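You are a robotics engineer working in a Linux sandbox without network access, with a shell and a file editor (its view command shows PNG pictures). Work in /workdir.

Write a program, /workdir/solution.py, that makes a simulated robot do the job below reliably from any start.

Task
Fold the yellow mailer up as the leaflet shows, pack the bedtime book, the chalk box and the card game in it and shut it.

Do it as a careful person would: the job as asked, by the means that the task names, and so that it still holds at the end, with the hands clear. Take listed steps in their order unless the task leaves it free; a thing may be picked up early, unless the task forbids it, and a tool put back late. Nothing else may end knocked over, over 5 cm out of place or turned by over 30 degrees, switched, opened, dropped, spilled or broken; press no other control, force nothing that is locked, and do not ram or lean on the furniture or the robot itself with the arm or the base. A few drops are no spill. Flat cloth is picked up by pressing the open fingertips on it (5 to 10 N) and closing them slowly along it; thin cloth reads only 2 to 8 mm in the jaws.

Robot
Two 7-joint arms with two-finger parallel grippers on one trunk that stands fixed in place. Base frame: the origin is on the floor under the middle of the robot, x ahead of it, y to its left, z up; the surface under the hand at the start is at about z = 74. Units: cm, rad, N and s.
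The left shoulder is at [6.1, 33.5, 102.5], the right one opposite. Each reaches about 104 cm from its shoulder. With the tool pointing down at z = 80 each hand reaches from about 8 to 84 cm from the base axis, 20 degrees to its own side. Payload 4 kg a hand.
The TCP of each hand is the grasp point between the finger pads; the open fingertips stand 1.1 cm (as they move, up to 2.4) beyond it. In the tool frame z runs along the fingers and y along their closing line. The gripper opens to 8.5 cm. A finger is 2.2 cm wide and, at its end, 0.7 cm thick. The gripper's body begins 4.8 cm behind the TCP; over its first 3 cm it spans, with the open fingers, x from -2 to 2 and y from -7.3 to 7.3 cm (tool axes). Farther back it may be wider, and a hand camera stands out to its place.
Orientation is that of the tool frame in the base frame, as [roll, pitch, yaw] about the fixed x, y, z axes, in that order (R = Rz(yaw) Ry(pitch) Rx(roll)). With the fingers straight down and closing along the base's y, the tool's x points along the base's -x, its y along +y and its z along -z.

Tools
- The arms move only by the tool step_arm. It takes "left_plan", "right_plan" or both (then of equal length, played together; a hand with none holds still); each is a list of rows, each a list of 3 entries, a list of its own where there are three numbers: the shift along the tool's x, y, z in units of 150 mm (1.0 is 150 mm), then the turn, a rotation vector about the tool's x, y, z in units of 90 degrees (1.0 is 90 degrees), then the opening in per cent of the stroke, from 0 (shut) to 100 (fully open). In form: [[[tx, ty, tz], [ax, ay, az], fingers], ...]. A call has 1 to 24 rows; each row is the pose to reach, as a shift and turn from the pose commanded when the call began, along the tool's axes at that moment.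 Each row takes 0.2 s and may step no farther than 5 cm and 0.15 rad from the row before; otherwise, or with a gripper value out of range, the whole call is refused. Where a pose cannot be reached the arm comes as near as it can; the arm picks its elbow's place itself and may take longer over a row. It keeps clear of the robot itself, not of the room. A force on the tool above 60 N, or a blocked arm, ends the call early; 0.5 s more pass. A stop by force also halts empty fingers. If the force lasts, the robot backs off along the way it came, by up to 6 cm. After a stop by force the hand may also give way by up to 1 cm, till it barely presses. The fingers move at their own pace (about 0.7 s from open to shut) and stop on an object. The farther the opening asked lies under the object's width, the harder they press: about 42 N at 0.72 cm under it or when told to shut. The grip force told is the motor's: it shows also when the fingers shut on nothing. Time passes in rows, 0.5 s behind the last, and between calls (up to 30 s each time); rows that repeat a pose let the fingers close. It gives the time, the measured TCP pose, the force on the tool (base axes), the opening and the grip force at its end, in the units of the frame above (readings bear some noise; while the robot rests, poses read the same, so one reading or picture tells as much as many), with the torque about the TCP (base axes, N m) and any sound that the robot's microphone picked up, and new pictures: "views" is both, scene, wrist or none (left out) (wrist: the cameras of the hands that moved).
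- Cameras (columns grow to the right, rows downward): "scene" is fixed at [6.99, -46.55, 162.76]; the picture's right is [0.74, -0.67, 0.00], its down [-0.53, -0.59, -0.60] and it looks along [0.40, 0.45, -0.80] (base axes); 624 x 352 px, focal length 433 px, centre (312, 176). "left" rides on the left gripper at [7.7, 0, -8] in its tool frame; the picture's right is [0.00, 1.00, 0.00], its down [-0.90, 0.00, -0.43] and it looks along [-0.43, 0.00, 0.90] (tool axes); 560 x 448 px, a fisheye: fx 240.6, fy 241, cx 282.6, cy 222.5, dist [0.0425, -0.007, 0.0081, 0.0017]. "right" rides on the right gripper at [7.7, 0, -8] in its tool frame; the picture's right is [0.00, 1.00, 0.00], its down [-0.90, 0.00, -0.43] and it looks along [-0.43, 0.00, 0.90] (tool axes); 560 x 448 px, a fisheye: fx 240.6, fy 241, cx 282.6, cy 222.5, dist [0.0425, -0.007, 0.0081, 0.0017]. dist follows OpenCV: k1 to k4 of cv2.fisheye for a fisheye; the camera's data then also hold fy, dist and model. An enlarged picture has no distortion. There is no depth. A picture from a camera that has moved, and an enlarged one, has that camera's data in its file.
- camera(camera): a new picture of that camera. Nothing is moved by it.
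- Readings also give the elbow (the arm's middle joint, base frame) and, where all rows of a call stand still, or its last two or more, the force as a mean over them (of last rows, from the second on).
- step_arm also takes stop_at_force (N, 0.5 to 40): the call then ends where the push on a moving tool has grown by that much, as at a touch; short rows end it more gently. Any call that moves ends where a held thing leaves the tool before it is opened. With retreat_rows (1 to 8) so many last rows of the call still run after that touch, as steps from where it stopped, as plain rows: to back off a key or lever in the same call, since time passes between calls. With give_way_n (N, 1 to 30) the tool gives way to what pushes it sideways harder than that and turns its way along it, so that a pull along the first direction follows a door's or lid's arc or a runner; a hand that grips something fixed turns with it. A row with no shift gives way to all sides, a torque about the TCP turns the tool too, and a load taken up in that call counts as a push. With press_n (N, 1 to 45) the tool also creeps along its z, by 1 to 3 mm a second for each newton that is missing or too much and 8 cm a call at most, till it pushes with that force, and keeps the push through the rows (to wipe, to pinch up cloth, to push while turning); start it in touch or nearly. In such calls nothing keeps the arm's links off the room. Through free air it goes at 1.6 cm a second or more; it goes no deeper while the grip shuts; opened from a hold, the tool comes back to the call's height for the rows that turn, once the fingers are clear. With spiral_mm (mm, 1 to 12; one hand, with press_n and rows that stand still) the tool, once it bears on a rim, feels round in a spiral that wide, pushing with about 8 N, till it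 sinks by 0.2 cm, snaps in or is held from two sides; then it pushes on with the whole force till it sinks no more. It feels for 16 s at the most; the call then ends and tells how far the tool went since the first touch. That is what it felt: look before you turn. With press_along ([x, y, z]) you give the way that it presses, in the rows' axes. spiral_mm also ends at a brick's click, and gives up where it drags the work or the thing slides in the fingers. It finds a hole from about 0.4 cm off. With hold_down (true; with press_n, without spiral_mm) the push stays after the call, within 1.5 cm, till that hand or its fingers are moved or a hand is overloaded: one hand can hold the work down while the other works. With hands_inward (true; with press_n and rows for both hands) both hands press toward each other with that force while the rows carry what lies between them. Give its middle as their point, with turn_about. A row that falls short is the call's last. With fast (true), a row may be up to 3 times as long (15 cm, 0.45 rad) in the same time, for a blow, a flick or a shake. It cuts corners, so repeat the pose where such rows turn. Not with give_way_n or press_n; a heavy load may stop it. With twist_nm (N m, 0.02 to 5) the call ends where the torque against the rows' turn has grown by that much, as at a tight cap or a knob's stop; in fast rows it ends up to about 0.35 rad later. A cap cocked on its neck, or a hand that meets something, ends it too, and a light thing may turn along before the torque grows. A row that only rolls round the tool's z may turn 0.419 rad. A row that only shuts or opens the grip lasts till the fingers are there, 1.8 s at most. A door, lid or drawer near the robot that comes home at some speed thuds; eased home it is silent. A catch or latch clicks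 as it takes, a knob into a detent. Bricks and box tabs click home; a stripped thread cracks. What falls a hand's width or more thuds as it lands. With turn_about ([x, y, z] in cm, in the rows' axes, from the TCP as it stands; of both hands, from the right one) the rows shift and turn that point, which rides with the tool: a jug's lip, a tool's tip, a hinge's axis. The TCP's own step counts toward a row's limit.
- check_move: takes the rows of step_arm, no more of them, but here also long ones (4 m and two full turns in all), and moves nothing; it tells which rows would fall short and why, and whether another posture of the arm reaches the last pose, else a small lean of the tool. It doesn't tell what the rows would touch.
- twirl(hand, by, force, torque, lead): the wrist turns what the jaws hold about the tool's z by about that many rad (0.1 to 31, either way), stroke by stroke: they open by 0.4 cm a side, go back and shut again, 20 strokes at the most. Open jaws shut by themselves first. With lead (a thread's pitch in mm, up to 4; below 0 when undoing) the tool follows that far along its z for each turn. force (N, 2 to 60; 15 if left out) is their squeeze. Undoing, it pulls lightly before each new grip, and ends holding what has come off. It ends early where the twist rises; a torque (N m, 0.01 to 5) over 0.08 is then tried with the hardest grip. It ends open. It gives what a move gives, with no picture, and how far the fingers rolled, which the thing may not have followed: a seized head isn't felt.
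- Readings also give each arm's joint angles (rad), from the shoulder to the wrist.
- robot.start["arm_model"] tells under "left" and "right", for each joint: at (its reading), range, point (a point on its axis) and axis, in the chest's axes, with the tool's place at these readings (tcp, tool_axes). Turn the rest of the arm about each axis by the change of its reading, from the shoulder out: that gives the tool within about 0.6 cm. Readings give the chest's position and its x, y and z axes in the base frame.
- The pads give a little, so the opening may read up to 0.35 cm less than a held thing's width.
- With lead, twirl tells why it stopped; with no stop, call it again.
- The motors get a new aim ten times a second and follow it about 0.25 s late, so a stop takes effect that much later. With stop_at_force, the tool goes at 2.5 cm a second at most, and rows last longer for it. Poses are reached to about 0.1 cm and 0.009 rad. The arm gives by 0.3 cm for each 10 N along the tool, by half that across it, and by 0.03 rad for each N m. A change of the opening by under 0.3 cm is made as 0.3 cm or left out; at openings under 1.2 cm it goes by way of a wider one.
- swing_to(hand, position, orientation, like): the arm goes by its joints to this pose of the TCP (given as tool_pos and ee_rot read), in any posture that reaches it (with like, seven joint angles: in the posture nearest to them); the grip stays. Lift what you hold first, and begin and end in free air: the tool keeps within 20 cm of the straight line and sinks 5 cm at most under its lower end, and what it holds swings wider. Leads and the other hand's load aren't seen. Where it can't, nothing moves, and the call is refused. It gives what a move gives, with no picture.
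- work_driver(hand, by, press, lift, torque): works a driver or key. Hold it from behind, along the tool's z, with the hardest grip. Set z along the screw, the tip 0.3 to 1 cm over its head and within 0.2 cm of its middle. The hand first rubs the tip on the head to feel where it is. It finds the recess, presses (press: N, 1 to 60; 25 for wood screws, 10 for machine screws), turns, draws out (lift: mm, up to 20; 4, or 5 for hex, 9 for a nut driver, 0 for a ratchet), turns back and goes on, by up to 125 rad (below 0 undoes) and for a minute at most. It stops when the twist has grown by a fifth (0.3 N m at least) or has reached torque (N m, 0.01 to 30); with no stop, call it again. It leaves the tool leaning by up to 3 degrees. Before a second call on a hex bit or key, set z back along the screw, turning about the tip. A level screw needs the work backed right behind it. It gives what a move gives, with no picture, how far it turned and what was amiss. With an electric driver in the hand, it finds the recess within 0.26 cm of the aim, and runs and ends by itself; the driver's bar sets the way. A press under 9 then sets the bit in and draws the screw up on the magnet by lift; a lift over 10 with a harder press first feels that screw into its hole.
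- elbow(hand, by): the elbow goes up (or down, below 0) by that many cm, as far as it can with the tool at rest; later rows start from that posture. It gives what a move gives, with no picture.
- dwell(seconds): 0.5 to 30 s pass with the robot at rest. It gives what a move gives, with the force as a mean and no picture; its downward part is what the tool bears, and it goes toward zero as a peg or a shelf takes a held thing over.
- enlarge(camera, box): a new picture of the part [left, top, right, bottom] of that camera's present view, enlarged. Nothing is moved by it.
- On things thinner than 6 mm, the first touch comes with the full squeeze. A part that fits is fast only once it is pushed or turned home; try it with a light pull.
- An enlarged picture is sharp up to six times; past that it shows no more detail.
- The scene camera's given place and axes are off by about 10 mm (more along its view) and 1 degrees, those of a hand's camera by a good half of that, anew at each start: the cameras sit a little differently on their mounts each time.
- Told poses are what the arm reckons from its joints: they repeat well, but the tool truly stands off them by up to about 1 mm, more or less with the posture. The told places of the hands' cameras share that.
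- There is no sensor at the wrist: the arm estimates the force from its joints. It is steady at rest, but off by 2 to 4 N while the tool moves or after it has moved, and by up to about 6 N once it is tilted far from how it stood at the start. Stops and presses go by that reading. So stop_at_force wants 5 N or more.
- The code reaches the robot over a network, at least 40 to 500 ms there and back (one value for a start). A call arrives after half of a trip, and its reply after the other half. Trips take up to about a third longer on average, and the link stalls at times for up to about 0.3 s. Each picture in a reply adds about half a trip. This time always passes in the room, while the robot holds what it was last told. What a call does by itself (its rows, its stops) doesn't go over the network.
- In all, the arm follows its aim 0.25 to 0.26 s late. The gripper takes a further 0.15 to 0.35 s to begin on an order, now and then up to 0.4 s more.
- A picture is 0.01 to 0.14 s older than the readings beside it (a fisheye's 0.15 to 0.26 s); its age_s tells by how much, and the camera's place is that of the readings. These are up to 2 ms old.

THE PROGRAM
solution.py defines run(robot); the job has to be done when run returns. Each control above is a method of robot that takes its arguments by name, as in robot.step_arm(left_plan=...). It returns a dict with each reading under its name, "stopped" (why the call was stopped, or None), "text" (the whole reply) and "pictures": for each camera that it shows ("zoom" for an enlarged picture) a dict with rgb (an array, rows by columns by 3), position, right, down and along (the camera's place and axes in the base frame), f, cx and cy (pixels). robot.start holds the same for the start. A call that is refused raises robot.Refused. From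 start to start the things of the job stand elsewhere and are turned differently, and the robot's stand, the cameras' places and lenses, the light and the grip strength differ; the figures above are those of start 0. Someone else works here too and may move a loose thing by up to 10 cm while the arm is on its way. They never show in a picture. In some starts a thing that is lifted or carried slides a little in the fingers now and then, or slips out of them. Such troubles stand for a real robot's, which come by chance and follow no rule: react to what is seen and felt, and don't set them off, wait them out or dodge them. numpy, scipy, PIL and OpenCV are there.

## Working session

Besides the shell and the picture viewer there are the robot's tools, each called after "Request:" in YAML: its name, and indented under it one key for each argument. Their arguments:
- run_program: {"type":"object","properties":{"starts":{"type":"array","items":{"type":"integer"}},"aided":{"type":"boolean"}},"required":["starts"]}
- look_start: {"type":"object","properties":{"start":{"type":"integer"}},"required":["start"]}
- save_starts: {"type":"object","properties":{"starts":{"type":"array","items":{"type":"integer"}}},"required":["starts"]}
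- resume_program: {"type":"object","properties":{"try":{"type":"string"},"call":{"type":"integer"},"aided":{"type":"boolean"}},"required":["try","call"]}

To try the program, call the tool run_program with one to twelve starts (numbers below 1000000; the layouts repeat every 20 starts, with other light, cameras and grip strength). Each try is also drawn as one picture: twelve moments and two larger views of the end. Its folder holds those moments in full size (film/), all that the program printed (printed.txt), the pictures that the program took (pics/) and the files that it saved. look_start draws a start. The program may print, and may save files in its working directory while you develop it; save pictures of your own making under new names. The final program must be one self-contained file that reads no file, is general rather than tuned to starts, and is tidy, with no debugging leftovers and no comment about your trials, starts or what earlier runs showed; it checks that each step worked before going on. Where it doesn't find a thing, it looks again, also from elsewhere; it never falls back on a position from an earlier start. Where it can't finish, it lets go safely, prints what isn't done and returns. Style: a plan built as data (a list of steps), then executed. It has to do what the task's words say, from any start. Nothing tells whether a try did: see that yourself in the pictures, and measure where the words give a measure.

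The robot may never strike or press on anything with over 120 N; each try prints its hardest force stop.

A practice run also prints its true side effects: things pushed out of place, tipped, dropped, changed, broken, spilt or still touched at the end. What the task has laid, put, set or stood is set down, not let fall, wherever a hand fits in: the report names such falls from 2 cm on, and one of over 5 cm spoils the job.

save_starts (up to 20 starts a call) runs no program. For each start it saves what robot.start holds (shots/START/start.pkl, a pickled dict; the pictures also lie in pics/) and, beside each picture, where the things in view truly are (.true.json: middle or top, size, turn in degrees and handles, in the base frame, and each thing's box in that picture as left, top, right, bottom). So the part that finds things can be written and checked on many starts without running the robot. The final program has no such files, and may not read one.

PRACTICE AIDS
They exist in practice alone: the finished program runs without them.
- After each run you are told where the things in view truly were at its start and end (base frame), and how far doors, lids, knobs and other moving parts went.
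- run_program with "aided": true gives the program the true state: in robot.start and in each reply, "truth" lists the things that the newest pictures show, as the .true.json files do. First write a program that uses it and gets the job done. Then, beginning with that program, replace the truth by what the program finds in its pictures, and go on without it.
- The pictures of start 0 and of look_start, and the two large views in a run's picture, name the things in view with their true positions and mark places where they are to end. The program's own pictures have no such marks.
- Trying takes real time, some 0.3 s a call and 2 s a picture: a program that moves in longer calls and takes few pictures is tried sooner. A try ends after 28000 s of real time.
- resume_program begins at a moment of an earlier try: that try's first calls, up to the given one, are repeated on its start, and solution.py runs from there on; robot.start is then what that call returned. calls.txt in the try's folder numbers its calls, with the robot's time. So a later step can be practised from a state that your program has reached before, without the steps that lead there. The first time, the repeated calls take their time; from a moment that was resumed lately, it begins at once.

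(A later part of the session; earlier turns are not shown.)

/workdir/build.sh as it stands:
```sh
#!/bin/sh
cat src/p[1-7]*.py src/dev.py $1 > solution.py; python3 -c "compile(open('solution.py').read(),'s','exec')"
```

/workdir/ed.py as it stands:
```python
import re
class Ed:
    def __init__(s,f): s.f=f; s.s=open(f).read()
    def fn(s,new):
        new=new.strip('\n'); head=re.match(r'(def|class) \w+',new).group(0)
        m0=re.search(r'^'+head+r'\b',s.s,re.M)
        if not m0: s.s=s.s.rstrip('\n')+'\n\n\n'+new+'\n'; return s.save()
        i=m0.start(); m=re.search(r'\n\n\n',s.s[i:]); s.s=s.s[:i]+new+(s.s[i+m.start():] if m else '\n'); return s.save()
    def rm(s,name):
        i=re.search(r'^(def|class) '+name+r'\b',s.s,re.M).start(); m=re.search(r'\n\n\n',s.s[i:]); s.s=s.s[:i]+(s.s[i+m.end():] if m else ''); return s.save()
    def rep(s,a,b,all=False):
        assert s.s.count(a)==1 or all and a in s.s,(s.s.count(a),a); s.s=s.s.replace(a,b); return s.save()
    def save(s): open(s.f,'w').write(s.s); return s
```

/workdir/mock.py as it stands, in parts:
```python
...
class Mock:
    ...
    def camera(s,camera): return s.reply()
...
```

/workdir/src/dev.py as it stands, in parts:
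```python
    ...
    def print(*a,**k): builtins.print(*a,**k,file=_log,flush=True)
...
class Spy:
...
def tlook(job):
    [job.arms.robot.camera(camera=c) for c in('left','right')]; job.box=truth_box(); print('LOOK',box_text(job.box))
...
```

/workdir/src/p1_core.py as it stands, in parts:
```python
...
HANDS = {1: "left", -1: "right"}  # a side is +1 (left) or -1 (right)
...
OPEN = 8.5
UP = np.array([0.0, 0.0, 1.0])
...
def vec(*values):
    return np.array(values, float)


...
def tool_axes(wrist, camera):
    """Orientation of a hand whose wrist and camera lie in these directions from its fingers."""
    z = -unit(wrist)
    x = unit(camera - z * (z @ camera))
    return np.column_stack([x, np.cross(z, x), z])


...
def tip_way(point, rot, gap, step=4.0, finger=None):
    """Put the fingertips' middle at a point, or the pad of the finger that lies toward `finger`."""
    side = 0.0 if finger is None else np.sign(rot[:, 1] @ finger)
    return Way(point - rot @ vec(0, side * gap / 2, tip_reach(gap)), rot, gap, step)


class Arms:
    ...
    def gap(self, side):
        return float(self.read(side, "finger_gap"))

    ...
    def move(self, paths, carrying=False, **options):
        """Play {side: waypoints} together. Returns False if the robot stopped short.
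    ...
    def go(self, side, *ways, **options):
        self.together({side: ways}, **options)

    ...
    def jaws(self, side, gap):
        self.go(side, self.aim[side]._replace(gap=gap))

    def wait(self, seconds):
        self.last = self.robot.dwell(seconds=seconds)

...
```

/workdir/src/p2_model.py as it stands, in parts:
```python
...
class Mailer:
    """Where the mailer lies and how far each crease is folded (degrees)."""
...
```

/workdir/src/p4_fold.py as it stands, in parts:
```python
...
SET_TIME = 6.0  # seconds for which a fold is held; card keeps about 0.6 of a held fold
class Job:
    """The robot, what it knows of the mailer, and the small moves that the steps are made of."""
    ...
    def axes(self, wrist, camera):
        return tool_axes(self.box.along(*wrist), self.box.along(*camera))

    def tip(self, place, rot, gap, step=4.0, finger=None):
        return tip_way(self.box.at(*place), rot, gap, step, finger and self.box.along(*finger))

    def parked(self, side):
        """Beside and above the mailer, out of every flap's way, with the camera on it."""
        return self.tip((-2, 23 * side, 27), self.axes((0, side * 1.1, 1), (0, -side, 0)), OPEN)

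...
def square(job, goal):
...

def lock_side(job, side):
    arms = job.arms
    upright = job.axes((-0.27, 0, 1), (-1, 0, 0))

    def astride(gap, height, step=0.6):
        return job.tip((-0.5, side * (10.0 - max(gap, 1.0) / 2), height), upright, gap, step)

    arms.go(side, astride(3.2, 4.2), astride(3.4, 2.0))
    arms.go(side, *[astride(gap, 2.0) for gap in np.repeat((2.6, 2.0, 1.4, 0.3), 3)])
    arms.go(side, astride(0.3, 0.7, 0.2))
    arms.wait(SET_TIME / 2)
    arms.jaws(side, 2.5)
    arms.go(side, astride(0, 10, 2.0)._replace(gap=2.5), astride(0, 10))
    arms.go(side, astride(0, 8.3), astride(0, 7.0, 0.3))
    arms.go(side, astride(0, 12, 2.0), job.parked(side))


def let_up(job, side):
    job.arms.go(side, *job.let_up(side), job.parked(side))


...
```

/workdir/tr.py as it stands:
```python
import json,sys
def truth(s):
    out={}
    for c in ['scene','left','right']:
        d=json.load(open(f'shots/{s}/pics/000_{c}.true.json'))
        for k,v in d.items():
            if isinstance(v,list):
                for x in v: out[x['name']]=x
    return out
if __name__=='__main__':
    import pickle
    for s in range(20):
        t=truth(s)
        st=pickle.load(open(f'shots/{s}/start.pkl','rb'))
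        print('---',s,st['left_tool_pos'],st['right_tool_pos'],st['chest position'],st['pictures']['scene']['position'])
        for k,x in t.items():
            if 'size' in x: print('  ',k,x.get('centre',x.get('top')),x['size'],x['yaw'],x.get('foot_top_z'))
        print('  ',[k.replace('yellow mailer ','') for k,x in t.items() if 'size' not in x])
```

View /workdir/pics/m.png

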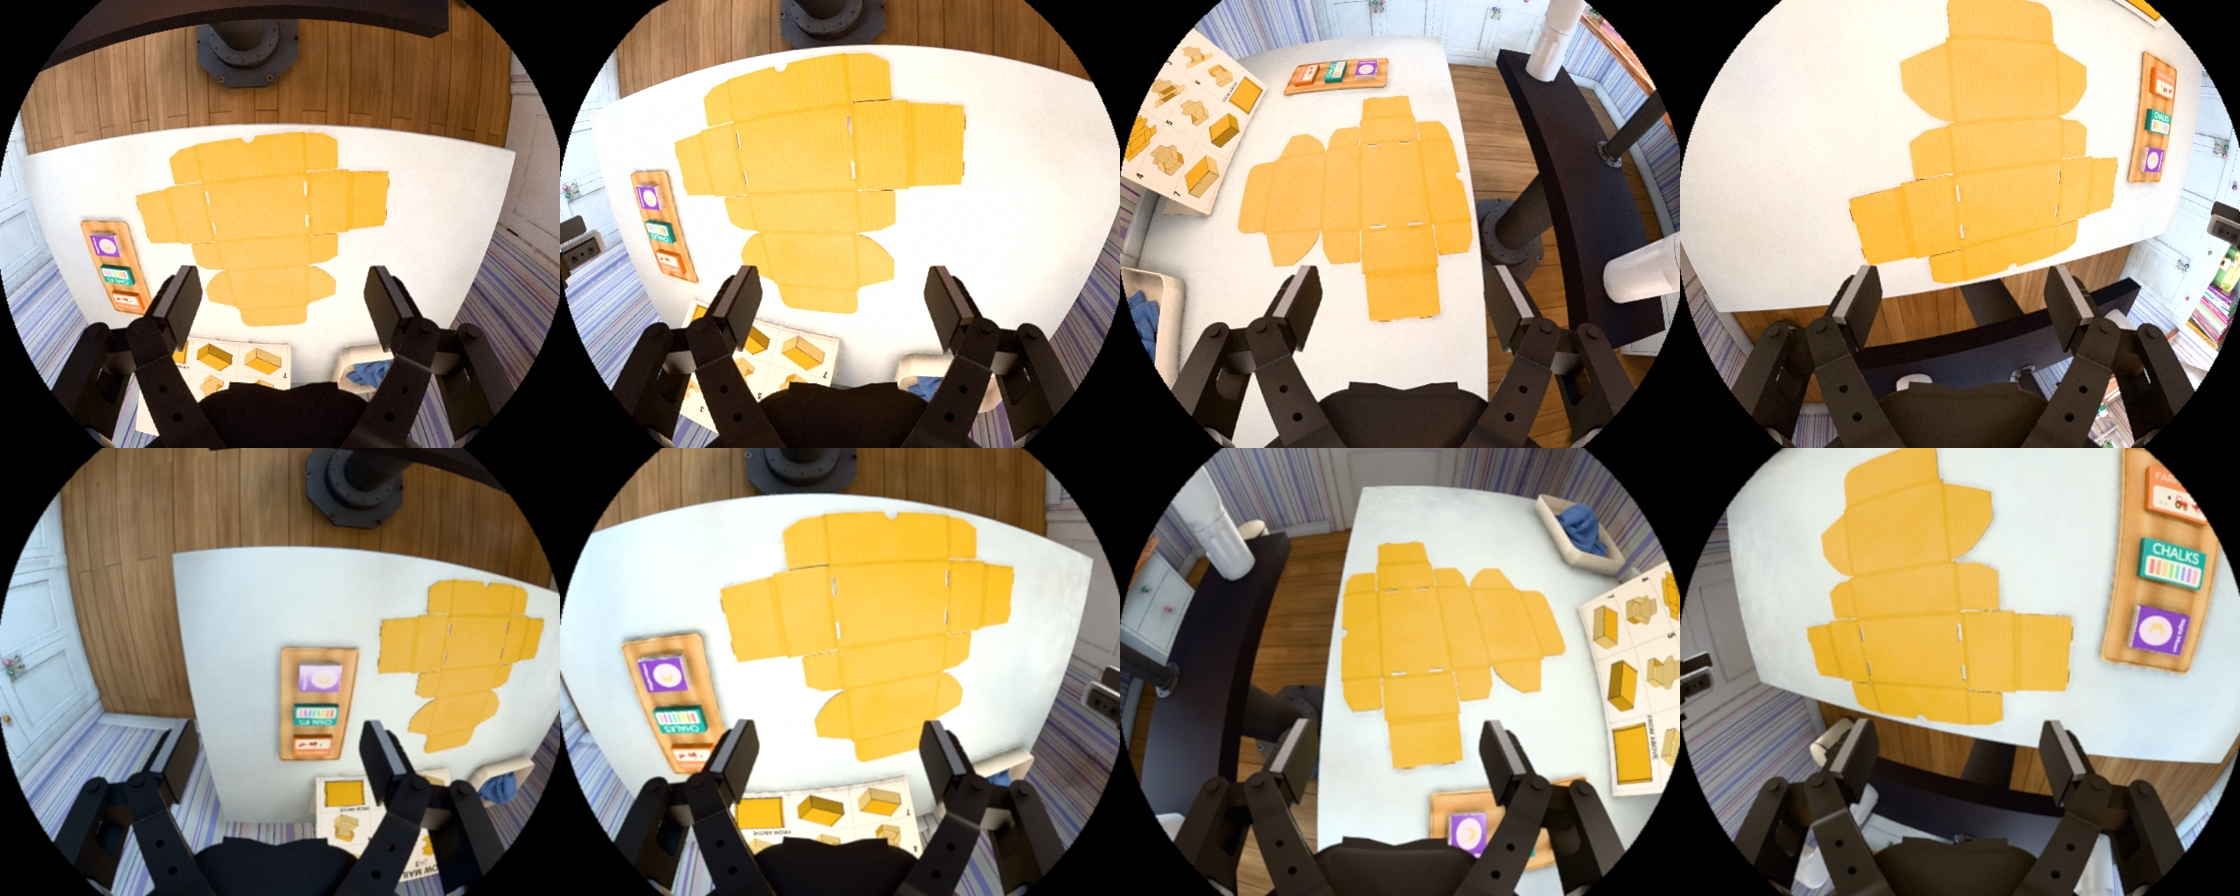

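```bash
cd /workdir && python3 - <<'E'
from ed import Ed
Ed('src/p4_fold.py').fn('''
def lock_side(job, side):
    arms = job.arms
    upright = job.axes((-0.27, 0, 1), (-1, 0, 0))

    def astride(gap, height, step=0.6):
        return job.tip((-0.5, side * (10.0 - max(gap, 1.0) / 2), height), upright, gap, step)

    arms.go(side, astride(3.2, 4.2), astride(3.4, 1.5))
    arms.go(side, *[astride(*pair) for pair in np.repeat(((2.6, 1.5), (2.0, 1.7), (1.4, 1.9), (0.3, 2.1)), 3, 0)])
    for _ in range(4):
        if arms.gap(side) > 1.3:
            arms.wait(SET_TIME / 2)
    arms.go(side, astride(0.3, 0.7, 0.2))
    arms.wait(SET_TIME / 2)
    arms.jaws(side, 2.5)
    arms.go(side, astride(0, 10, 2.0)._replace(gap=2.5), astride(0, 10))
    arms.go(side, astride(0, 8.3), astride(0, 7.0, 0.3))
    arms.go(side, astride(0, 12, 2.0), job.parked(side))
''')
E
cat > e_full.py <<'E'
def run(robot):
    job=Job(Spy(robot)); tlook(job); a=job.arms; L,R=1,-1
    c=Mailer(job.box.origin,0)
    def both(f):
        job.box=c; a.move({s:[f(s)] for s in HANDS}); tlook(job)
    both(lambda s:job.tip((2,13*s,25),job.axes((0,0.2*s,1),(-1,0,0)),OPEN))
    both(job.parked)
    both(lambda s:job.tip((6,16*s,24),job.axes((0,0.3*s,1),(1,0,0)),OPEN))
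    both(job.parked)
    def sq(job):
        for k in range(3):
            goal=vec(np.clip(c.origin[0],43,47),27,74)
            if abs(job.box.yaw)>3 or np.linalg.norm(job.box.origin-goal)>2: square(job,goal); tlook(job)
    def overtray(job):
        a.move({-1:[tip_way(vec(50,-25,100),tool_axes(UP,vec(-1,0.5,0)),OPEN)]}); a.robot.camera(camera='right')
    def park(job,s): a.go(s,job.parked(s))
    try:
        for f,*x in [(sq,),(raise_front,),(raise_back,),(hold_front,R),(let_up,L),(fold_ear,L,'back'),(fold_ear,L,'front'),(hold_front,L),(let_go,R),(fold_ear,R,'back'),(fold_ear,R,'front'),(stand_back,R),
            (roll_side,R),(lock_side,R),(hold_front,R),(let_go,L),(roll_side,L),(lock_side,L),(let_go,R),(overtray,),(pack,0),(pack,1),(pack,2),(park,R),(hold_front,L),(slide,L,vec(48,22,74)),(bend_tuck,),(let_go,L),(fold_wing,L),(hand_over,),(fold_wing,R),(let_go,R),(free_tuck,),(tuck_in,),(press_lid,)]:
            print('STEP',f.__name__,x); f(job,*x); tlook(job); A=job.box.angles
            if f is not sq and A['front']<70 or f is raise_back and A['back']<70 or f is lock_side and A[HANDS[x[0]]+' top']<60: break
    except Failed as e: print('FAIL',e)
E
./build.sh e_full.py; python3 - <<'E'
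from tr import truth
for s in range(20):
    t=truth(s); m=t['yellow mailer']; tr=t.get('gift tray'); print(s,m['centre'][:2],(m['yaw']+180)%180-90,tr and (tr['centre'][:2],tr['yaw']),[(k,v['centre'][:2]) for k,v in t.items() if not k.startswith(('yellow','gift tray','bedtime','chalk','card g')) and 'centre' in v])
E
```

```text
0 [43.0, 9.8] 10.0 ([50.3, -36.8], -58.0) []
1 [44.3, 11.9] -29.0 ([50.3, -31.2], 19.0) []
2 [54.6, 20.7] 36.0 ([64.6, -21.3], -93.0) []
3 [44.0, 18.5] 11.0 ([50.6, -16.6], -63.0) []
4 [50.4, 12.9] 61.0 ([59.0, -29.2], -53.0) []
5 [50.9, 21.0] 35.0 None []
6 [39.8, 16.2] -1.0 ([42.3, -21.1], -63.0) []
7 [52.5, 11.3] 5.0 ([69.3, -25.5], -91.0) []
8 [51.0, 13.5] -23.0 ([52.5, -26.4], -135.0) []
9 [47.4, 17.8] -1.0 None []
10 [43.7, 7.1] -8.0 None []
11 [51.1, 26.1] -43.0 ([56.4, -13.2], 79.0) []
12 [48.2, 20.2] -14.0 ([51.1, -17.3], -71.0) []
13 [41.3, 15.1] -35.0 ([36.0, -28.2], -152.0) []
14 [43.1, 13.9] -49.0 ([47.5, -24.2], -96.0) []
15 [39.4, 11.7] 10.0 ([51.3, -21.5], 136.0) []
16 [55.3, 3.3] 33.0 ([70.4, -32.4], -103.0) []
17 [42.2, 24.0] 62.0 ([39.8, -17.9], -78.0) []
18 [49.5, 21.2] 27.0 None []
19 [45.2, 12.7] 58.0 ([56.6, -32.8], 0.0) []
```

Request:
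run_program:
  starts: [3,7,11,17]
  aided: true

```text
start 3: the program ran to its end; ended at 543 s after 246 calls; force stops 0; side effects: none; picture: runs/033_start3/film.png
truly, at the start (base frame, cm): yellow mailer middle [44.0, 18.5, 74.1], turned -79.0 degrees; bedtime book middle [42.8, -20.6, 75.3], turned 27.0 degrees; yellow mailer inside top [44.4, 18.6, 74.3], turned -79.0 degrees; chalk box middle [50.6, -16.6, 75.3], turned -63.0 degrees; card game middle [58.5, -12.6, 75.3], turned -63.0 degrees; gift tray middle [50.6, -16.6, 74.5], turned -63.0 degrees; yellow mailer back wall middle [53.7, 20.4, 74.1], turned to -0.0 degrees (shut 90.0, open 0.0); yellow mailer left back ear middle [51.2, 32.4, 74.1], turned to 0.0 degrees (shut 90.0, open 0.0); yellow mailer left outer wall middle [41.5, 31.8, 74.1], turned to 0.0 degrees (shut 90.0, open 0.0); yellow mailer left wall top middle [40.8, 35.7, 74.1], turned to 0.0 degrees (shut 90.0, open 0.0); yellow mailer right inner wall middle [48.0, -2.5, 74.1], turned to 0.0 degrees (shut 90.0, open 0.0); yellow mailer lid middle [63.1, 22.2, 74.1], turned to 0.0 degrees (shut 90.0, open 0.0); yellow mailer left lid wing middle [61.0, 33.4, 74.1], turned to 0.0 degrees (shut 90.0, open 0.0); yellow mailer front wall middle [34.4, 16.7, 74.1], turned to 0.0 degrees (shut 90.0, open 0.0); yellow mailer left front ear middle [32.2, 28.7, 74.1], turned to -0.0 degrees (shut 90.0, open 0.0); yellow mailer left inner wall middle [40.0, 39.5, 74.1], turned to 0.0 degrees (shut 90.0, open 0.0)
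truly, at the end (base frame, cm): yellow mailer left wall top middle [47.0, 31.1, 81.5], turned to 88.2 degrees (shut 90.0, open 0.0); yellow mailer right wall top middle [46.6, 12.1, 81.5], turned to 80.7 degrees (shut 90.0, open 0.0); yellow mailer left outer wall middle [47.0, 31.4, 77.8], turned to 89.6 degrees (shut 90.0, open 0.0); yellow mailer right outer wall middle [46.6, 11.7, 77.8], turned to 89.7 degrees (shut 90.0, open 0.0); yellow mailer left lid wing middle [47.1, 30.1, 78.5], turned to 94.4 degrees (shut 90.0, open 0.0); yellow mailer right lid wing middle [46.7, 13.1, 78.5], turned to 94.3 degrees (shut 90.0, open 0.0); yellow mailer left inner wall middle [46.9, 30.7, 77.9], turned to 91.2 degrees (shut 90.0, open 0.0); yellow mailer right inner wall middle [46.6, 12.4, 78.0], turned to 98.7 degrees (shut 90.0, open 0.0); yellow mailer lid middle [46.8, 21.6, 81.2], turned to 91.2 degrees (shut 90.0, open 0.0); gift tray middle [50.6, -16.6, 74.5], turned -63.0 degrees; yellow mailer front wall middle [40.6, 21.7, 77.8], turned to 89.3 degrees (shut 90.0, open 0.0); yellow mailer back wall middle [52.8, 21.5, 77.8], turned to 91.0 degrees (shut 90.0, open 0.0)
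truly, parts that move: yellow mailer back wall turns from 90 (shut) to 0 (open) degrees: -0 at the start, -0 to 91.1 on the way, 91 at the end; yellow mailer left back ear turns from 90 (shut) to 0 (open) degrees: 0 at the start, -31.4 to 146.4 on the way, 89.6 at the end; yellow mailer left outer wall turns from 90 (shut) to 0 (open) degrees: 0 at the start, -5.3 to 90.3 on the way, 89.6 at the end; yellow mailer left wall top turns from 90 (shut) to 0 (open) degrees: 0 at the start, -0.5 to 99.5 on the way, 88.2 at the end; yellow mailer right inner wall turns from 90 (shut) to 0 (open) degrees: 0 at the start, 0 to 109.6 on the way, 98.7 at the end; yellow mailer lid turns from 90 (shut) to 0 (open) degrees: 0 at the start, -13.6 to 91.2 on the way, 91.2 at the end; yellow mailer left lid wing turns from 90 (shut) to 0 (open) degrees: 0 at the start, 0 to 158.6 on the way, 94.4 at the end; yellow mailer front wall turns from 90 (shut) to 0 (open) degrees: 0 at the start, 0 to 155.9 on the way, 89.3 at the end

start 7: the program ran to its end; ended at 73 s after 34 calls; force stops 0; side effects: parcel is still touched; picture: runs/033_start7/film.png
truly, at the start (base frame, cm): yellow mailer middle [52.5, 11.3, 74.1], turned -85.0 degrees; bedtime book middle [60.5, -25.4, 75.3], turned -1.0 degrees; yellow mailer inside top [52.9, 11.3, 74.3], turned -85.0 degrees; chalk box middle [69.3, -25.5, 75.3], turned -91.0 degrees; card game middle [78.1, -25.6, 75.3], turned -91.0 degrees; yellow mailer front wall middle [42.7, 10.4, 74.1], turned to 0.0 degrees (shut 90.0, open 0.0); yellow mailer left front ear middle [41.7, 22.6, 74.1], turned to -0.0 degrees (shut 90.0, open 0.0); yellow mailer left outer wall middle [51.2, 24.7, 74.1], turned to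 0.0 degrees (shut 90.0, open 0.0); yellow mailer left wall top middle [50.9, 28.7, 74.1], turned to 0.0 degrees (shut 90.0, open 0.0); yellow mailer right front ear middle [44.0, -1.8, 74.1], turned to -0.0 degrees (shut 90.0, open 0.0); yellow mailer left inner wall middle [50.5, 32.6, 74.1], turned to 0.0 degrees (shut 90.0, open 0.0); yellow mailer back wall middle [62.3, 12.2, 74.1], turned to -0.0 degrees (shut 90.0, open 0.0); yellow mailer left back ear middle [61.0, 24.4, 74.1], turned to 0.0 degrees (shut 90.0, open 0.0); yellow mailer right outer wall middle [53.7, -2.2, 74.1], turned to 0.0 degrees (shut 90.0, open 0.0); gift tray middle [69.3, -25.5, 74.5], turned -91.0 degrees; yellow mailer right inner wall middle [54.4, -10.0, 74.1], turned to 0.0 degrees (shut 90.0, open 0.0)
truly, at the end (base frame, cm): yellow mailer middle [48.8, 27.1, 74.1], turned -89.0 degrees; bedtime book middle [60.5, -25.4, 75.3], turned -1.0 degrees; yellow mailer inside top [49.2, 27.1, 74.3], turned -89.0 degrees; chalk box middle [69.3, -25.5, 75.3], turned -91.0 degrees; card game middle [78.1, -25.6, 75.3], turned -91.0 degrees; yellow mailer back wall middle [58.6, 27.4, 74.1], turned to -0.0 degrees (shut 90.0, open 0.0); yellow mailer left back ear middle [58.2, 39.6, 74.2], turned to 0.0 degrees (shut 90.0, open 0.0); yellow mailer left outer wall middle [48.5, 40.6, 74.2], turned to 0.0 degrees (shut 90.0, open 0.0); yellow mailer lid middle [68.3, 27.6, 74.2], turned to 0.0 degrees (shut 90.0, open 0.0); yellow mailer left wall top middle [48.4, 44.6, 74.2], turned to 0.2 degrees (shut 90.0, open 0.0); yellow mailer left lid wing middle [68.0, 39.1, 74.2], turned to 0.0 degrees (shut 90.0, open 0.0); yellow mailer front wall middle [39.0, 26.9, 74.2], turned to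 0.8 degrees (shut 90.0, open 0.0); yellow mailer right back ear middle [58.8, 15.1, 74.2], turned to 0.0 degrees (shut 90.0, open 0.0); yellow mailer left front ear middle [38.8, 39.1, 74.2], turned to 0.0 degrees (shut 90.0, open 0.0); yellow mailer left inner wall middle [48.3, 48.5, 74.2], turned to 0.1 degrees (shut 90.0, open 0.0); yellow mailer right outer wall middle [49.2, 13.6, 74.1], turned to -0.0 degrees (shut 90.0, open 0.0)
truly, parts that move: yellow mailer front wall turns from 90 (shut) to 0 (open) degrees: 0 at the start, 0 to 0.9 on the way, 0.8 at the end; yellow mailer left front ear turns from 90 (shut) to 0 (open) degrees: -0 at the start, -0 to -0 on the way, 0 at the end; yellow mailer left outer wall turns from 90 (shut) to 0 (open) degrees: 0 at the start, 0 to 0 on the way, 0 at the end; yellow mailer left wall top turns from 90 (shut) to 0 (open) degrees: 0 at the start, 0 to 0.3 on the way, 0.2 at the end; yellow mailer right front ear turns from 90 (shut) to 0 (open) degrees: -0 at the start, -0 to 0.1 on the way, 0.1 at the end; yellow mailer left inner wall turns from 90 (shut) to 0 (open) degrees: 0 at the start, 0 to 0.2 on the way, 0.1 at the end; yellow mailer back wall turns from 90 (shut) to 0 (open) degrees: -0 at the start, -0 to -0 on the way, -0 at the end; yellow mailer left back ear turns from 90 (shut) to 0 (open) degrees: 0 at the start, 0 to 0 on the way, 0 at the end

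start 11: the program ran to its end; ended at 73 s after 33 calls; force stops 0; side effects: parcel is still touched; parcel back is still touched; picture: runs/033_start11/film.png
truly, at the start (base frame, cm): yellow mailer middle [51.1, 26.1, 74.1], turned -133.0 degrees; bedtime book middle [65.0, -14.9, 75.3], turned 169.0 degrees; yellow mailer inside top [51.4, 25.9, 74.3], turned -133.0 degrees; chalk box middle [56.4, -13.2, 75.3], turned 79.0 degrees; card game middle [47.8, -11.5, 75.3], turned 79.0 degrees; yellow mailer left outer wall middle [60.3, 36.1, 74.1], turned to 0.0 degrees (shut 90.0, open 0.0); gift tray middle [56.4, -13.2, 74.5], turned 79.0 degrees; yellow mailer left front ear middle [52.3, 41.7, 74.1], turned to -0.0 degrees (shut 90.0, open 0.0); yellow mailer front wall middle [43.9, 32.8, 74.1], turned to 0.0 degrees (shut 90.0, open 0.0); yellow mailer left wall top middle [63.0, 39.0, 74.1], turned to 0.0 degrees (shut 90.0, open 0.0); yellow mailer left back ear middle [66.5, 28.6, 74.1], turned to 0.0 degrees (shut 90.0, open 0.0); yellow mailer back wall middle [58.3, 19.5, 74.1], turned to -0.0 degrees (shut 90.0, open 0.0); yellow mailer left inner wall middle [65.7, 41.9, 74.1], turned to 0.0 degrees (shut 90.0, open 0.0); yellow mailer right lid wing middle [57.6, 4.5, 74.1], turned to 0.0 degrees (shut 90.0, open 0.0); yellow mailer right outer wall middle [41.9, 16.2, 74.1], turned to 0.0 degrees (shut 90.0, open 0.0); yellow mailer right front ear middle [35.7, 23.7, 74.1], turned to -0.0 degrees (shut 90.0, open 0.0)
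truly, at the end (base frame, cm): yellow mailer middle [48.0, 27.5, 74.1], turned -91.0 degrees; bedtime book middle [65.0, -14.9, 75.3], turned 169.0 degrees; yellow mailer inside top [48.4, 27.5, 74.3], turned -91.0 degrees; chalk box middle [56.4, -13.2, 75.3], turned 79.0 degrees; card game middle [47.8, -11.5, 75.3], turned 79.0 degrees; yellow mailer back wall middle [57.8, 27.4, 74.1], turned to -0.0 degrees (shut 90.0, open 0.0); yellow mailer left back ear middle [57.9, 39.6, 74.2], turned to 0.0 degrees (shut 90.0, open 0.0); yellow mailer left outer wall middle [48.2, 41.0, 74.2], turned to 0.0 degrees (shut 90.0, open 0.0); yellow mailer lid middle [67.4, 27.2, 74.1], turned to 0.0 degrees (shut 90.0, open 0.0); yellow mailer left lid wing middle [67.6, 38.6, 74.2], turned to 0.0 degrees (shut 90.0, open 0.0); yellow mailer left wall top middle [48.3, 45.0, 74.2], turned to 0.2 degrees (shut 90.0, open 0.0); yellow mailer right back ear middle [57.5, 15.1, 74.2], turned to 0.0 degrees (shut 90.0, open 0.0); yellow mailer front wall middle [38.2, 27.7, 74.2], turned to -0.0 degrees (shut 90.0, open 0.0); yellow mailer left inner wall middle [48.3, 48.9, 74.2], turned to 0.1 degrees (shut 90.0, open 0.0); yellow mailer left front ear middle [38.5, 39.9, 74.2], turned to 0.0 degrees (shut 90.0, open 0.0); yellow mailer right outer wall middle [47.8, 14.0, 74.2], turned to 0.0 degrees (shut 90.0, open 0.0)
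truly, parts that move: yellow mailer left outer wall turns from 90 (shut) to 0 (open) degrees: 0 at the start, 0 to 0 on the way, 0 at the end; yellow mailer left front ear turns from 90 (shut) to 0 (open) degrees: -0 at the start, -0 to -0 on the way, 0 at the end; yellow mailer front wall turns from 90 (shut) to 0 (open) degrees: 0 at the start, 0 to 0 on the way, -0 at the end; yellow mailer left wall top turns from 90 (shut) to 0 (open) degrees: 0 at the start, 0 to 0.2 on the way, 0.2 at the end; yellow mailer left back ear turns from 90 (shut) to 0 (open) degrees: 0 at the start, 0 to 0 on the way, 0 at the end; yellow mailer back wall turns from 90 (shut) to 0 (open) degrees: -0 at the start, -0 to -0 on the way, -0 at the end; yellow mailer left inner wall turns from 90 (shut) to 0 (open) degrees: 0 at the start, 0 to 0.1 on the way, 0.1 at the end; yellow mailer right lid wing turns from 90 (shut) to 0 (open) degrees: 0 at the start, 0 to 0 on the way, 0 at the end

start 17: the program ran to its end; ended at 385 s after 171 calls; force stops 0; side effects: none; picture: runs/033_start17/film.png
truly, at the start (base frame, cm): yellow mailer middle [42.2, 24.0, 74.1], turned -28.0 degrees; bedtime book middle [31.2, -19.7, 75.3], turned 12.0 degrees; yellow mailer inside top [42.4, 24.3, 74.3], turned -28.0 degrees; chalk box middle [39.8, -17.9, 75.3], turned -78.0 degrees; card game middle [48.4, -16.1, 75.3], turned -78.0 degrees; gift tray middle [39.8, -17.9, 74.5], turned -78.0 degrees; yellow mailer right outer wall middle [54.1, 17.7, 74.1], turned to 0.0 degrees (shut 90.0, open 0.0); yellow mailer right back ear middle [57.5, 26.8, 74.1], turned to 0.0 degrees (shut 90.0, open 0.0); yellow mailer back wall middle [46.8, 32.7, 74.1], turned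 to -0.0 degrees (shut 90.0, open 0.0); yellow mailer right wall top middle [57.6, 15.8, 74.1], turned to 0.0 degrees (shut 90.0, open 0.0); yellow mailer right front ear middle [48.5, 9.7, 74.1], turned to -0.0 degrees (shut 90.0, open 0.0); yellow mailer front wall middle [37.6, 15.4, 74.1], turned to 0.0 degrees (shut 90.0, open 0.0); yellow mailer right inner wall middle [61.1, 14.0, 74.1], turned to 0.0 degrees (shut 90.0, open 0.0); yellow mailer right lid wing middle [61.4, 35.8, 74.1], turned to 0.0 degrees (shut 90.0, open 0.0); yellow mailer lid middle [51.3, 41.2, 74.1], turned to 0.0 degrees (shut 90.0, open 0.0); yellow mailer left back ear middle [35.9, 38.3, 74.1], turned to 0.0 degrees (shut 90.0, open 0.0)
truly, at the end (base frame, cm): yellow mailer middle [43.4, 26.8, 74.1], turned -91.0 degrees; bedtime book middle [43.7, 26.8, 75.1], turned 89.0 degrees; yellow mailer inside top [43.8, 26.8, 74.3], turned -91.0 degrees; chalk box middle [43.7, 26.8, 76.7], turned -1.0 degrees; card game middle [43.3, 12.5, 74.8], turned -2.0 degrees; yellow mailer right lid wing middle [50.0, 15.3, 87.5], turned to -10.8 degrees (shut 90.0, open 0.0); yellow mailer right wall top middle [43.2, 17.3, 81.5], turned to 80.5 degrees (shut 90.0, open 0.0); yellow mailer lid middle [49.6, 26.7, 87.4], turned to 0.6 degrees (shut 90.0, open 0.0); yellow mailer right inner wall middle [43.2, 17.7, 78.0], turned to 98.9 degrees (shut 90.0, open 0.0); yellow mailer right outer wall middle [43.2, 17.0, 77.8], turned to 89.7 degrees (shut 90.0, open 0.0); yellow mailer tuck flap middle [49.6, 26.7, 96.7], turned to 0.0 degrees (shut 90.0, open 0.0); yellow mailer back wall middle [49.6, 26.7, 77.8], turned to 89.3 degrees (shut 90.0, open 0.0); yellow mailer front wall middle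 [37.2, 26.9, 77.8], turned to 89.9 degrees (shut 90.0, open 0.0); yellow mailer left lid wing middle [49.8, 38.2, 87.5], turned to 0.0 degrees (shut 90.0, open 0.0); yellow mailer left wall top middle [43.5, 36.3, 81.5], turned to 90.1 degrees (shut 90.0, open 0.0); yellow mailer left inner wall middle [43.5, 35.9, 77.9], turned to 89.4 degrees (shut 90.0, open 0.0)
truly, parts that move: yellow mailer right outer wall turns from 90 (shut) to 0 (open) degrees: 0 at the start, 0 to 90.3 on the way, 89.7 at the end; yellow mailer right back ear turns from 90 (shut) to 0 (open) degrees: 0 at the start, -51.4 to 146.3 on the way, 89.6 at the end; yellow mailer back wall turns from 90 (shut) to 0 (open) degrees: -0 at the start, -0 to 90.1 on the way, 89.3 at the end; yellow mailer right wall top turns from 90 (shut) to 0 (open) degrees: 0 at the start, 0 to 99.7 on the way, 80.5 at the end; yellow mailer right front ear turns from 90 (shut) to 0 (open) degrees: -0 at the start, -63.3 to 154.8 on the way, 89.6 at the end; yellow mailer front wall turns from 90 (shut) to 0 (open) degrees: 0 at the start, 0 to 156.6 on the way, 89.9 at the end; yellow mailer right inner wall turns from 90 (shut) to 0 (open) degrees: 0 at the start, 0 to 109.7 on the way, 98.9 at the end; yellow mailer right lid wing turns from 90 (shut) to 0 (open) degrees: 0 at the start, -28.1 to 0.1 on the way, -10.8 at the end
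```

```bash
cd /workdir; for s in 7 11; do echo == $s; tail -n 16 runs/033_start$s/log.txt | cut -c1-170; done; echo == 3; grep -A8 'STEP raise_front' runs/033_start3/log.txt | cut -c1-150;  echo == 17; tail -n 12 runs/033_start17/log.txt | cut -c1-250
```

```text
== 7
[17] square:11 t28 L[0 1 0] g8.5 e132 R[0 2 0] g8.5 e136 (47.7 27.0 0.1 0 t0)   
LOOK (47.7 27.0 0.0) 
LOOK (47.7 27.0 0.0) 
STEP raise_front []
[22] raise_front:3 t34 L[-4  2 24] g5.2 e121 (47.7 27.0 0.0 0 t0)   
[23] lift_edge:8 t39 R[-10  -3   3] g3.6 e124 (47.9 27.0 0.0 1 t0)   
[24] lift_edge:9 t40 R[-3 -1  2] g3.4 e123 (48.2 27.1 0.0 1 t0)  ['stopped in row 1 (right hand): the held thing left the tool; the commanded pose is now the measured one
[25] lift_edge:9 t42 R[-1 -1  1] g3.6 e124 (48.8 27.1 0.0 1 t0)  ['stopped in row 5 (right hand): the held thing left the tool; the commanded pose is now the measured one
[26] lift_edge:9 t45 R[-2 -1 -1] g3.6 e125 (48.8 27.1 0.0 1 t0)   
[27] lift_edge:11 t49 L[-2  1  1] g5.0 e121 R[-1 -1 -1] g3.6 e125 (48.8 27.1 0.0 1 t0)   
[28] lift_edge:12 t51 R[0 0 1] g3.6 e125 (48.8 27.1 0.0 1 t0)   
[29] raise_front:10 t53 R[ 0  0 -1] g0.0 e128 (48.8 27.1 0.0 1 t0)   
[30] raise_front:12 t58 R[-1  0  0] g0.0 e120 (48.8 27.1 0.0 1 t0)   
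[31] raise_front:13 t68 L[-2  1  0] g5.0 e121 R[-1  0  0] g0.0 e120 (48.8 27.1 0.0 1 t0)   
[32] raise_front:14 t72 R[-1  0  0] g8.5 e137 (48.8 27.1 0.0 1 t0)   
LOOK (48.8 27.1 1.0) 
== 11
[16] square:9 t25 L[ 8  3 17] g2.2 e129 R[-1 -3 11] g2.0 e117 (48.0 27.6 0.0 -3 t0)   
[17] square:11 t26 L[ 1  1 -2] g2.0 e130 R[2 1 1] g2.0 e117 (47.8 27.6 0.1 -2 t0)  ['stopped in row 3 (left hand): the held thing left the tool; the commanded pose is now
[18] square:11 t29 L[ 0  2 -2] g8.5 e126 R[2 2 0] g8.5 e139 (47.8 27.6 0.1 -2 t0)   
LOOK (47.8 27.6 -2.0) 
LOOK (47.8 27.6 -2.0) 
STEP raise_front []
[23] raise_front:3 t35 L[-3  4 24] g5.2 e113 (47.8 27.6 0.0 -2 t0)   
[24] lift_edge:8 t39 R[-6  1  4] g3.7 e123 (47.8 27.6 0.0 -2 t0)   
[25] lift_edge:9 t42 R[ 0  1 -1] g3.5 e124 (48.0 27.5 0.0 -1 t0)   
[26] lift_edge:11 t46 L[ 0  4 23] g5.2 e113 R[ 0  1 -1] g3.5 e124 (48.0 27.5 0.0 -1 t0)   
[27] lift_edge:12 t48 R[ 0  1 -1] g3.5 e124 (48.0 27.5 0.0 -1 t0)   
[28] raise_front:10 t50 R[ 1  0 -1] g0.0 e127 (48.0 27.5 0.0 -1 t0)   
[29] raise_front:12 t57 R[ 1  2 -1] g0.0 e119 (48.0 27.5 0.0 -1 t0)   
[30] raise_front:13 t66 L[ 0  4 23] g5.2 e113 R[ 1  2 -1] g0.0 e119 (48.0 27.5 0.0 -1 t0)   
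[31] raise_front:14 t72 R[0 2 2] g8.5 e140 (48.0 27.5 0.0 -1 t0)   
LOOK (48.0 27.5 -1.0) 
== 3
STEP raise_front []
[22] raise_front:3 t31 L[-2 -1 26] g5.2 e123 (44.1 26.7 0.0 0 t0)   
[23] lift_edge:8 t35 R[-7 -1  5] g3.7 e125 (44.1 26.7 0.0 0 t0)   
[24] lift_edge:9 t38 R[-7 -5 13] g3.7 e127 (44.4 26.7 0.0 1 t0) f=62  
[25] lift_edge:11 t41 L[-1  0 25] g5.2 e123 R[-6 -5 12] g3.7 e127 (44.4 26.7 0.0 1 t0)   
[26] lift_edge:12 t44 R[3 0 0] g3.5 e126 (44.4 26.7 0.0 1 t0) f=21  
[27] raise_front:10 t45 R[2 1 0] g0.0 e129 (44.4 26.7 0.0 1 t0) f=25  
[28] raise_front:12 t50 R[-7 -9 19] g0.0 e123 (44.4 26.7 0.0 1 t0) f=146 rfe=-22 lfe=-22  
[29] raise_front:13 t60 L[-2  0 25] g5.2 e123 R[ 0 -1  8] g0.0 e123 (44.4 26.7 0.0 1 t0) f=155 rfe=-61 lfe=-61  
== 17
[161] pack:11 t363 R[0 0 0] g4.8 e116 (43.4 26.8 0.0 -1 t0)   
[162] pack:12 t365 R[0 0 0] g4.8 e115 (43.4 26.8 0.0 -1 t0)   
[163] pack:13 t367 R[ 1 -1  4] g4.8 e114 (43.4 26.8 0.0 -1 t0)   
[164] pack:14 t368 R[0 0 1] g6.3 e114 (43.4 26.8 0.0 -1 t0)   
[165] pack:15 t372 R[2 0 0] g6.8 e133 (43.4 26.8 0.0 -1 t0)   
LOOK (43.4 26.8 -1.0) f=90 b=89 lfe=90 lbe=90 lo=90 lt=90 li=89 rfe=90 rbe=90 rw=-11 ro=90 rt=80 ri=99
STEP pack [2]
[168] pack:6 t376 R[1 1 2] g7.6 e130 (43.4 26.8 0.0 -1 t0)   
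[169] pack:7 t378 R[0 0 1] g7.6 e128 (43.4 26.8 0.0 -1 t0)   
[170] pack:8 t380 R[0 0 1] g5.6 e128 (43.4 26.8 0.0 -1 t0)   
[171] pack:11 t385 R[-2  0  0] g5.2 e127 (43.4 26.8 0.0 -1 t0)  ['heard: thud', 'stopped in row 21 (right hand): the held thing left the tool; the commanded pose is now the measured one'] 
FAIL stopped in row 21 (right hand): the held thing left the tool; the commanded pose is now the measured one
```

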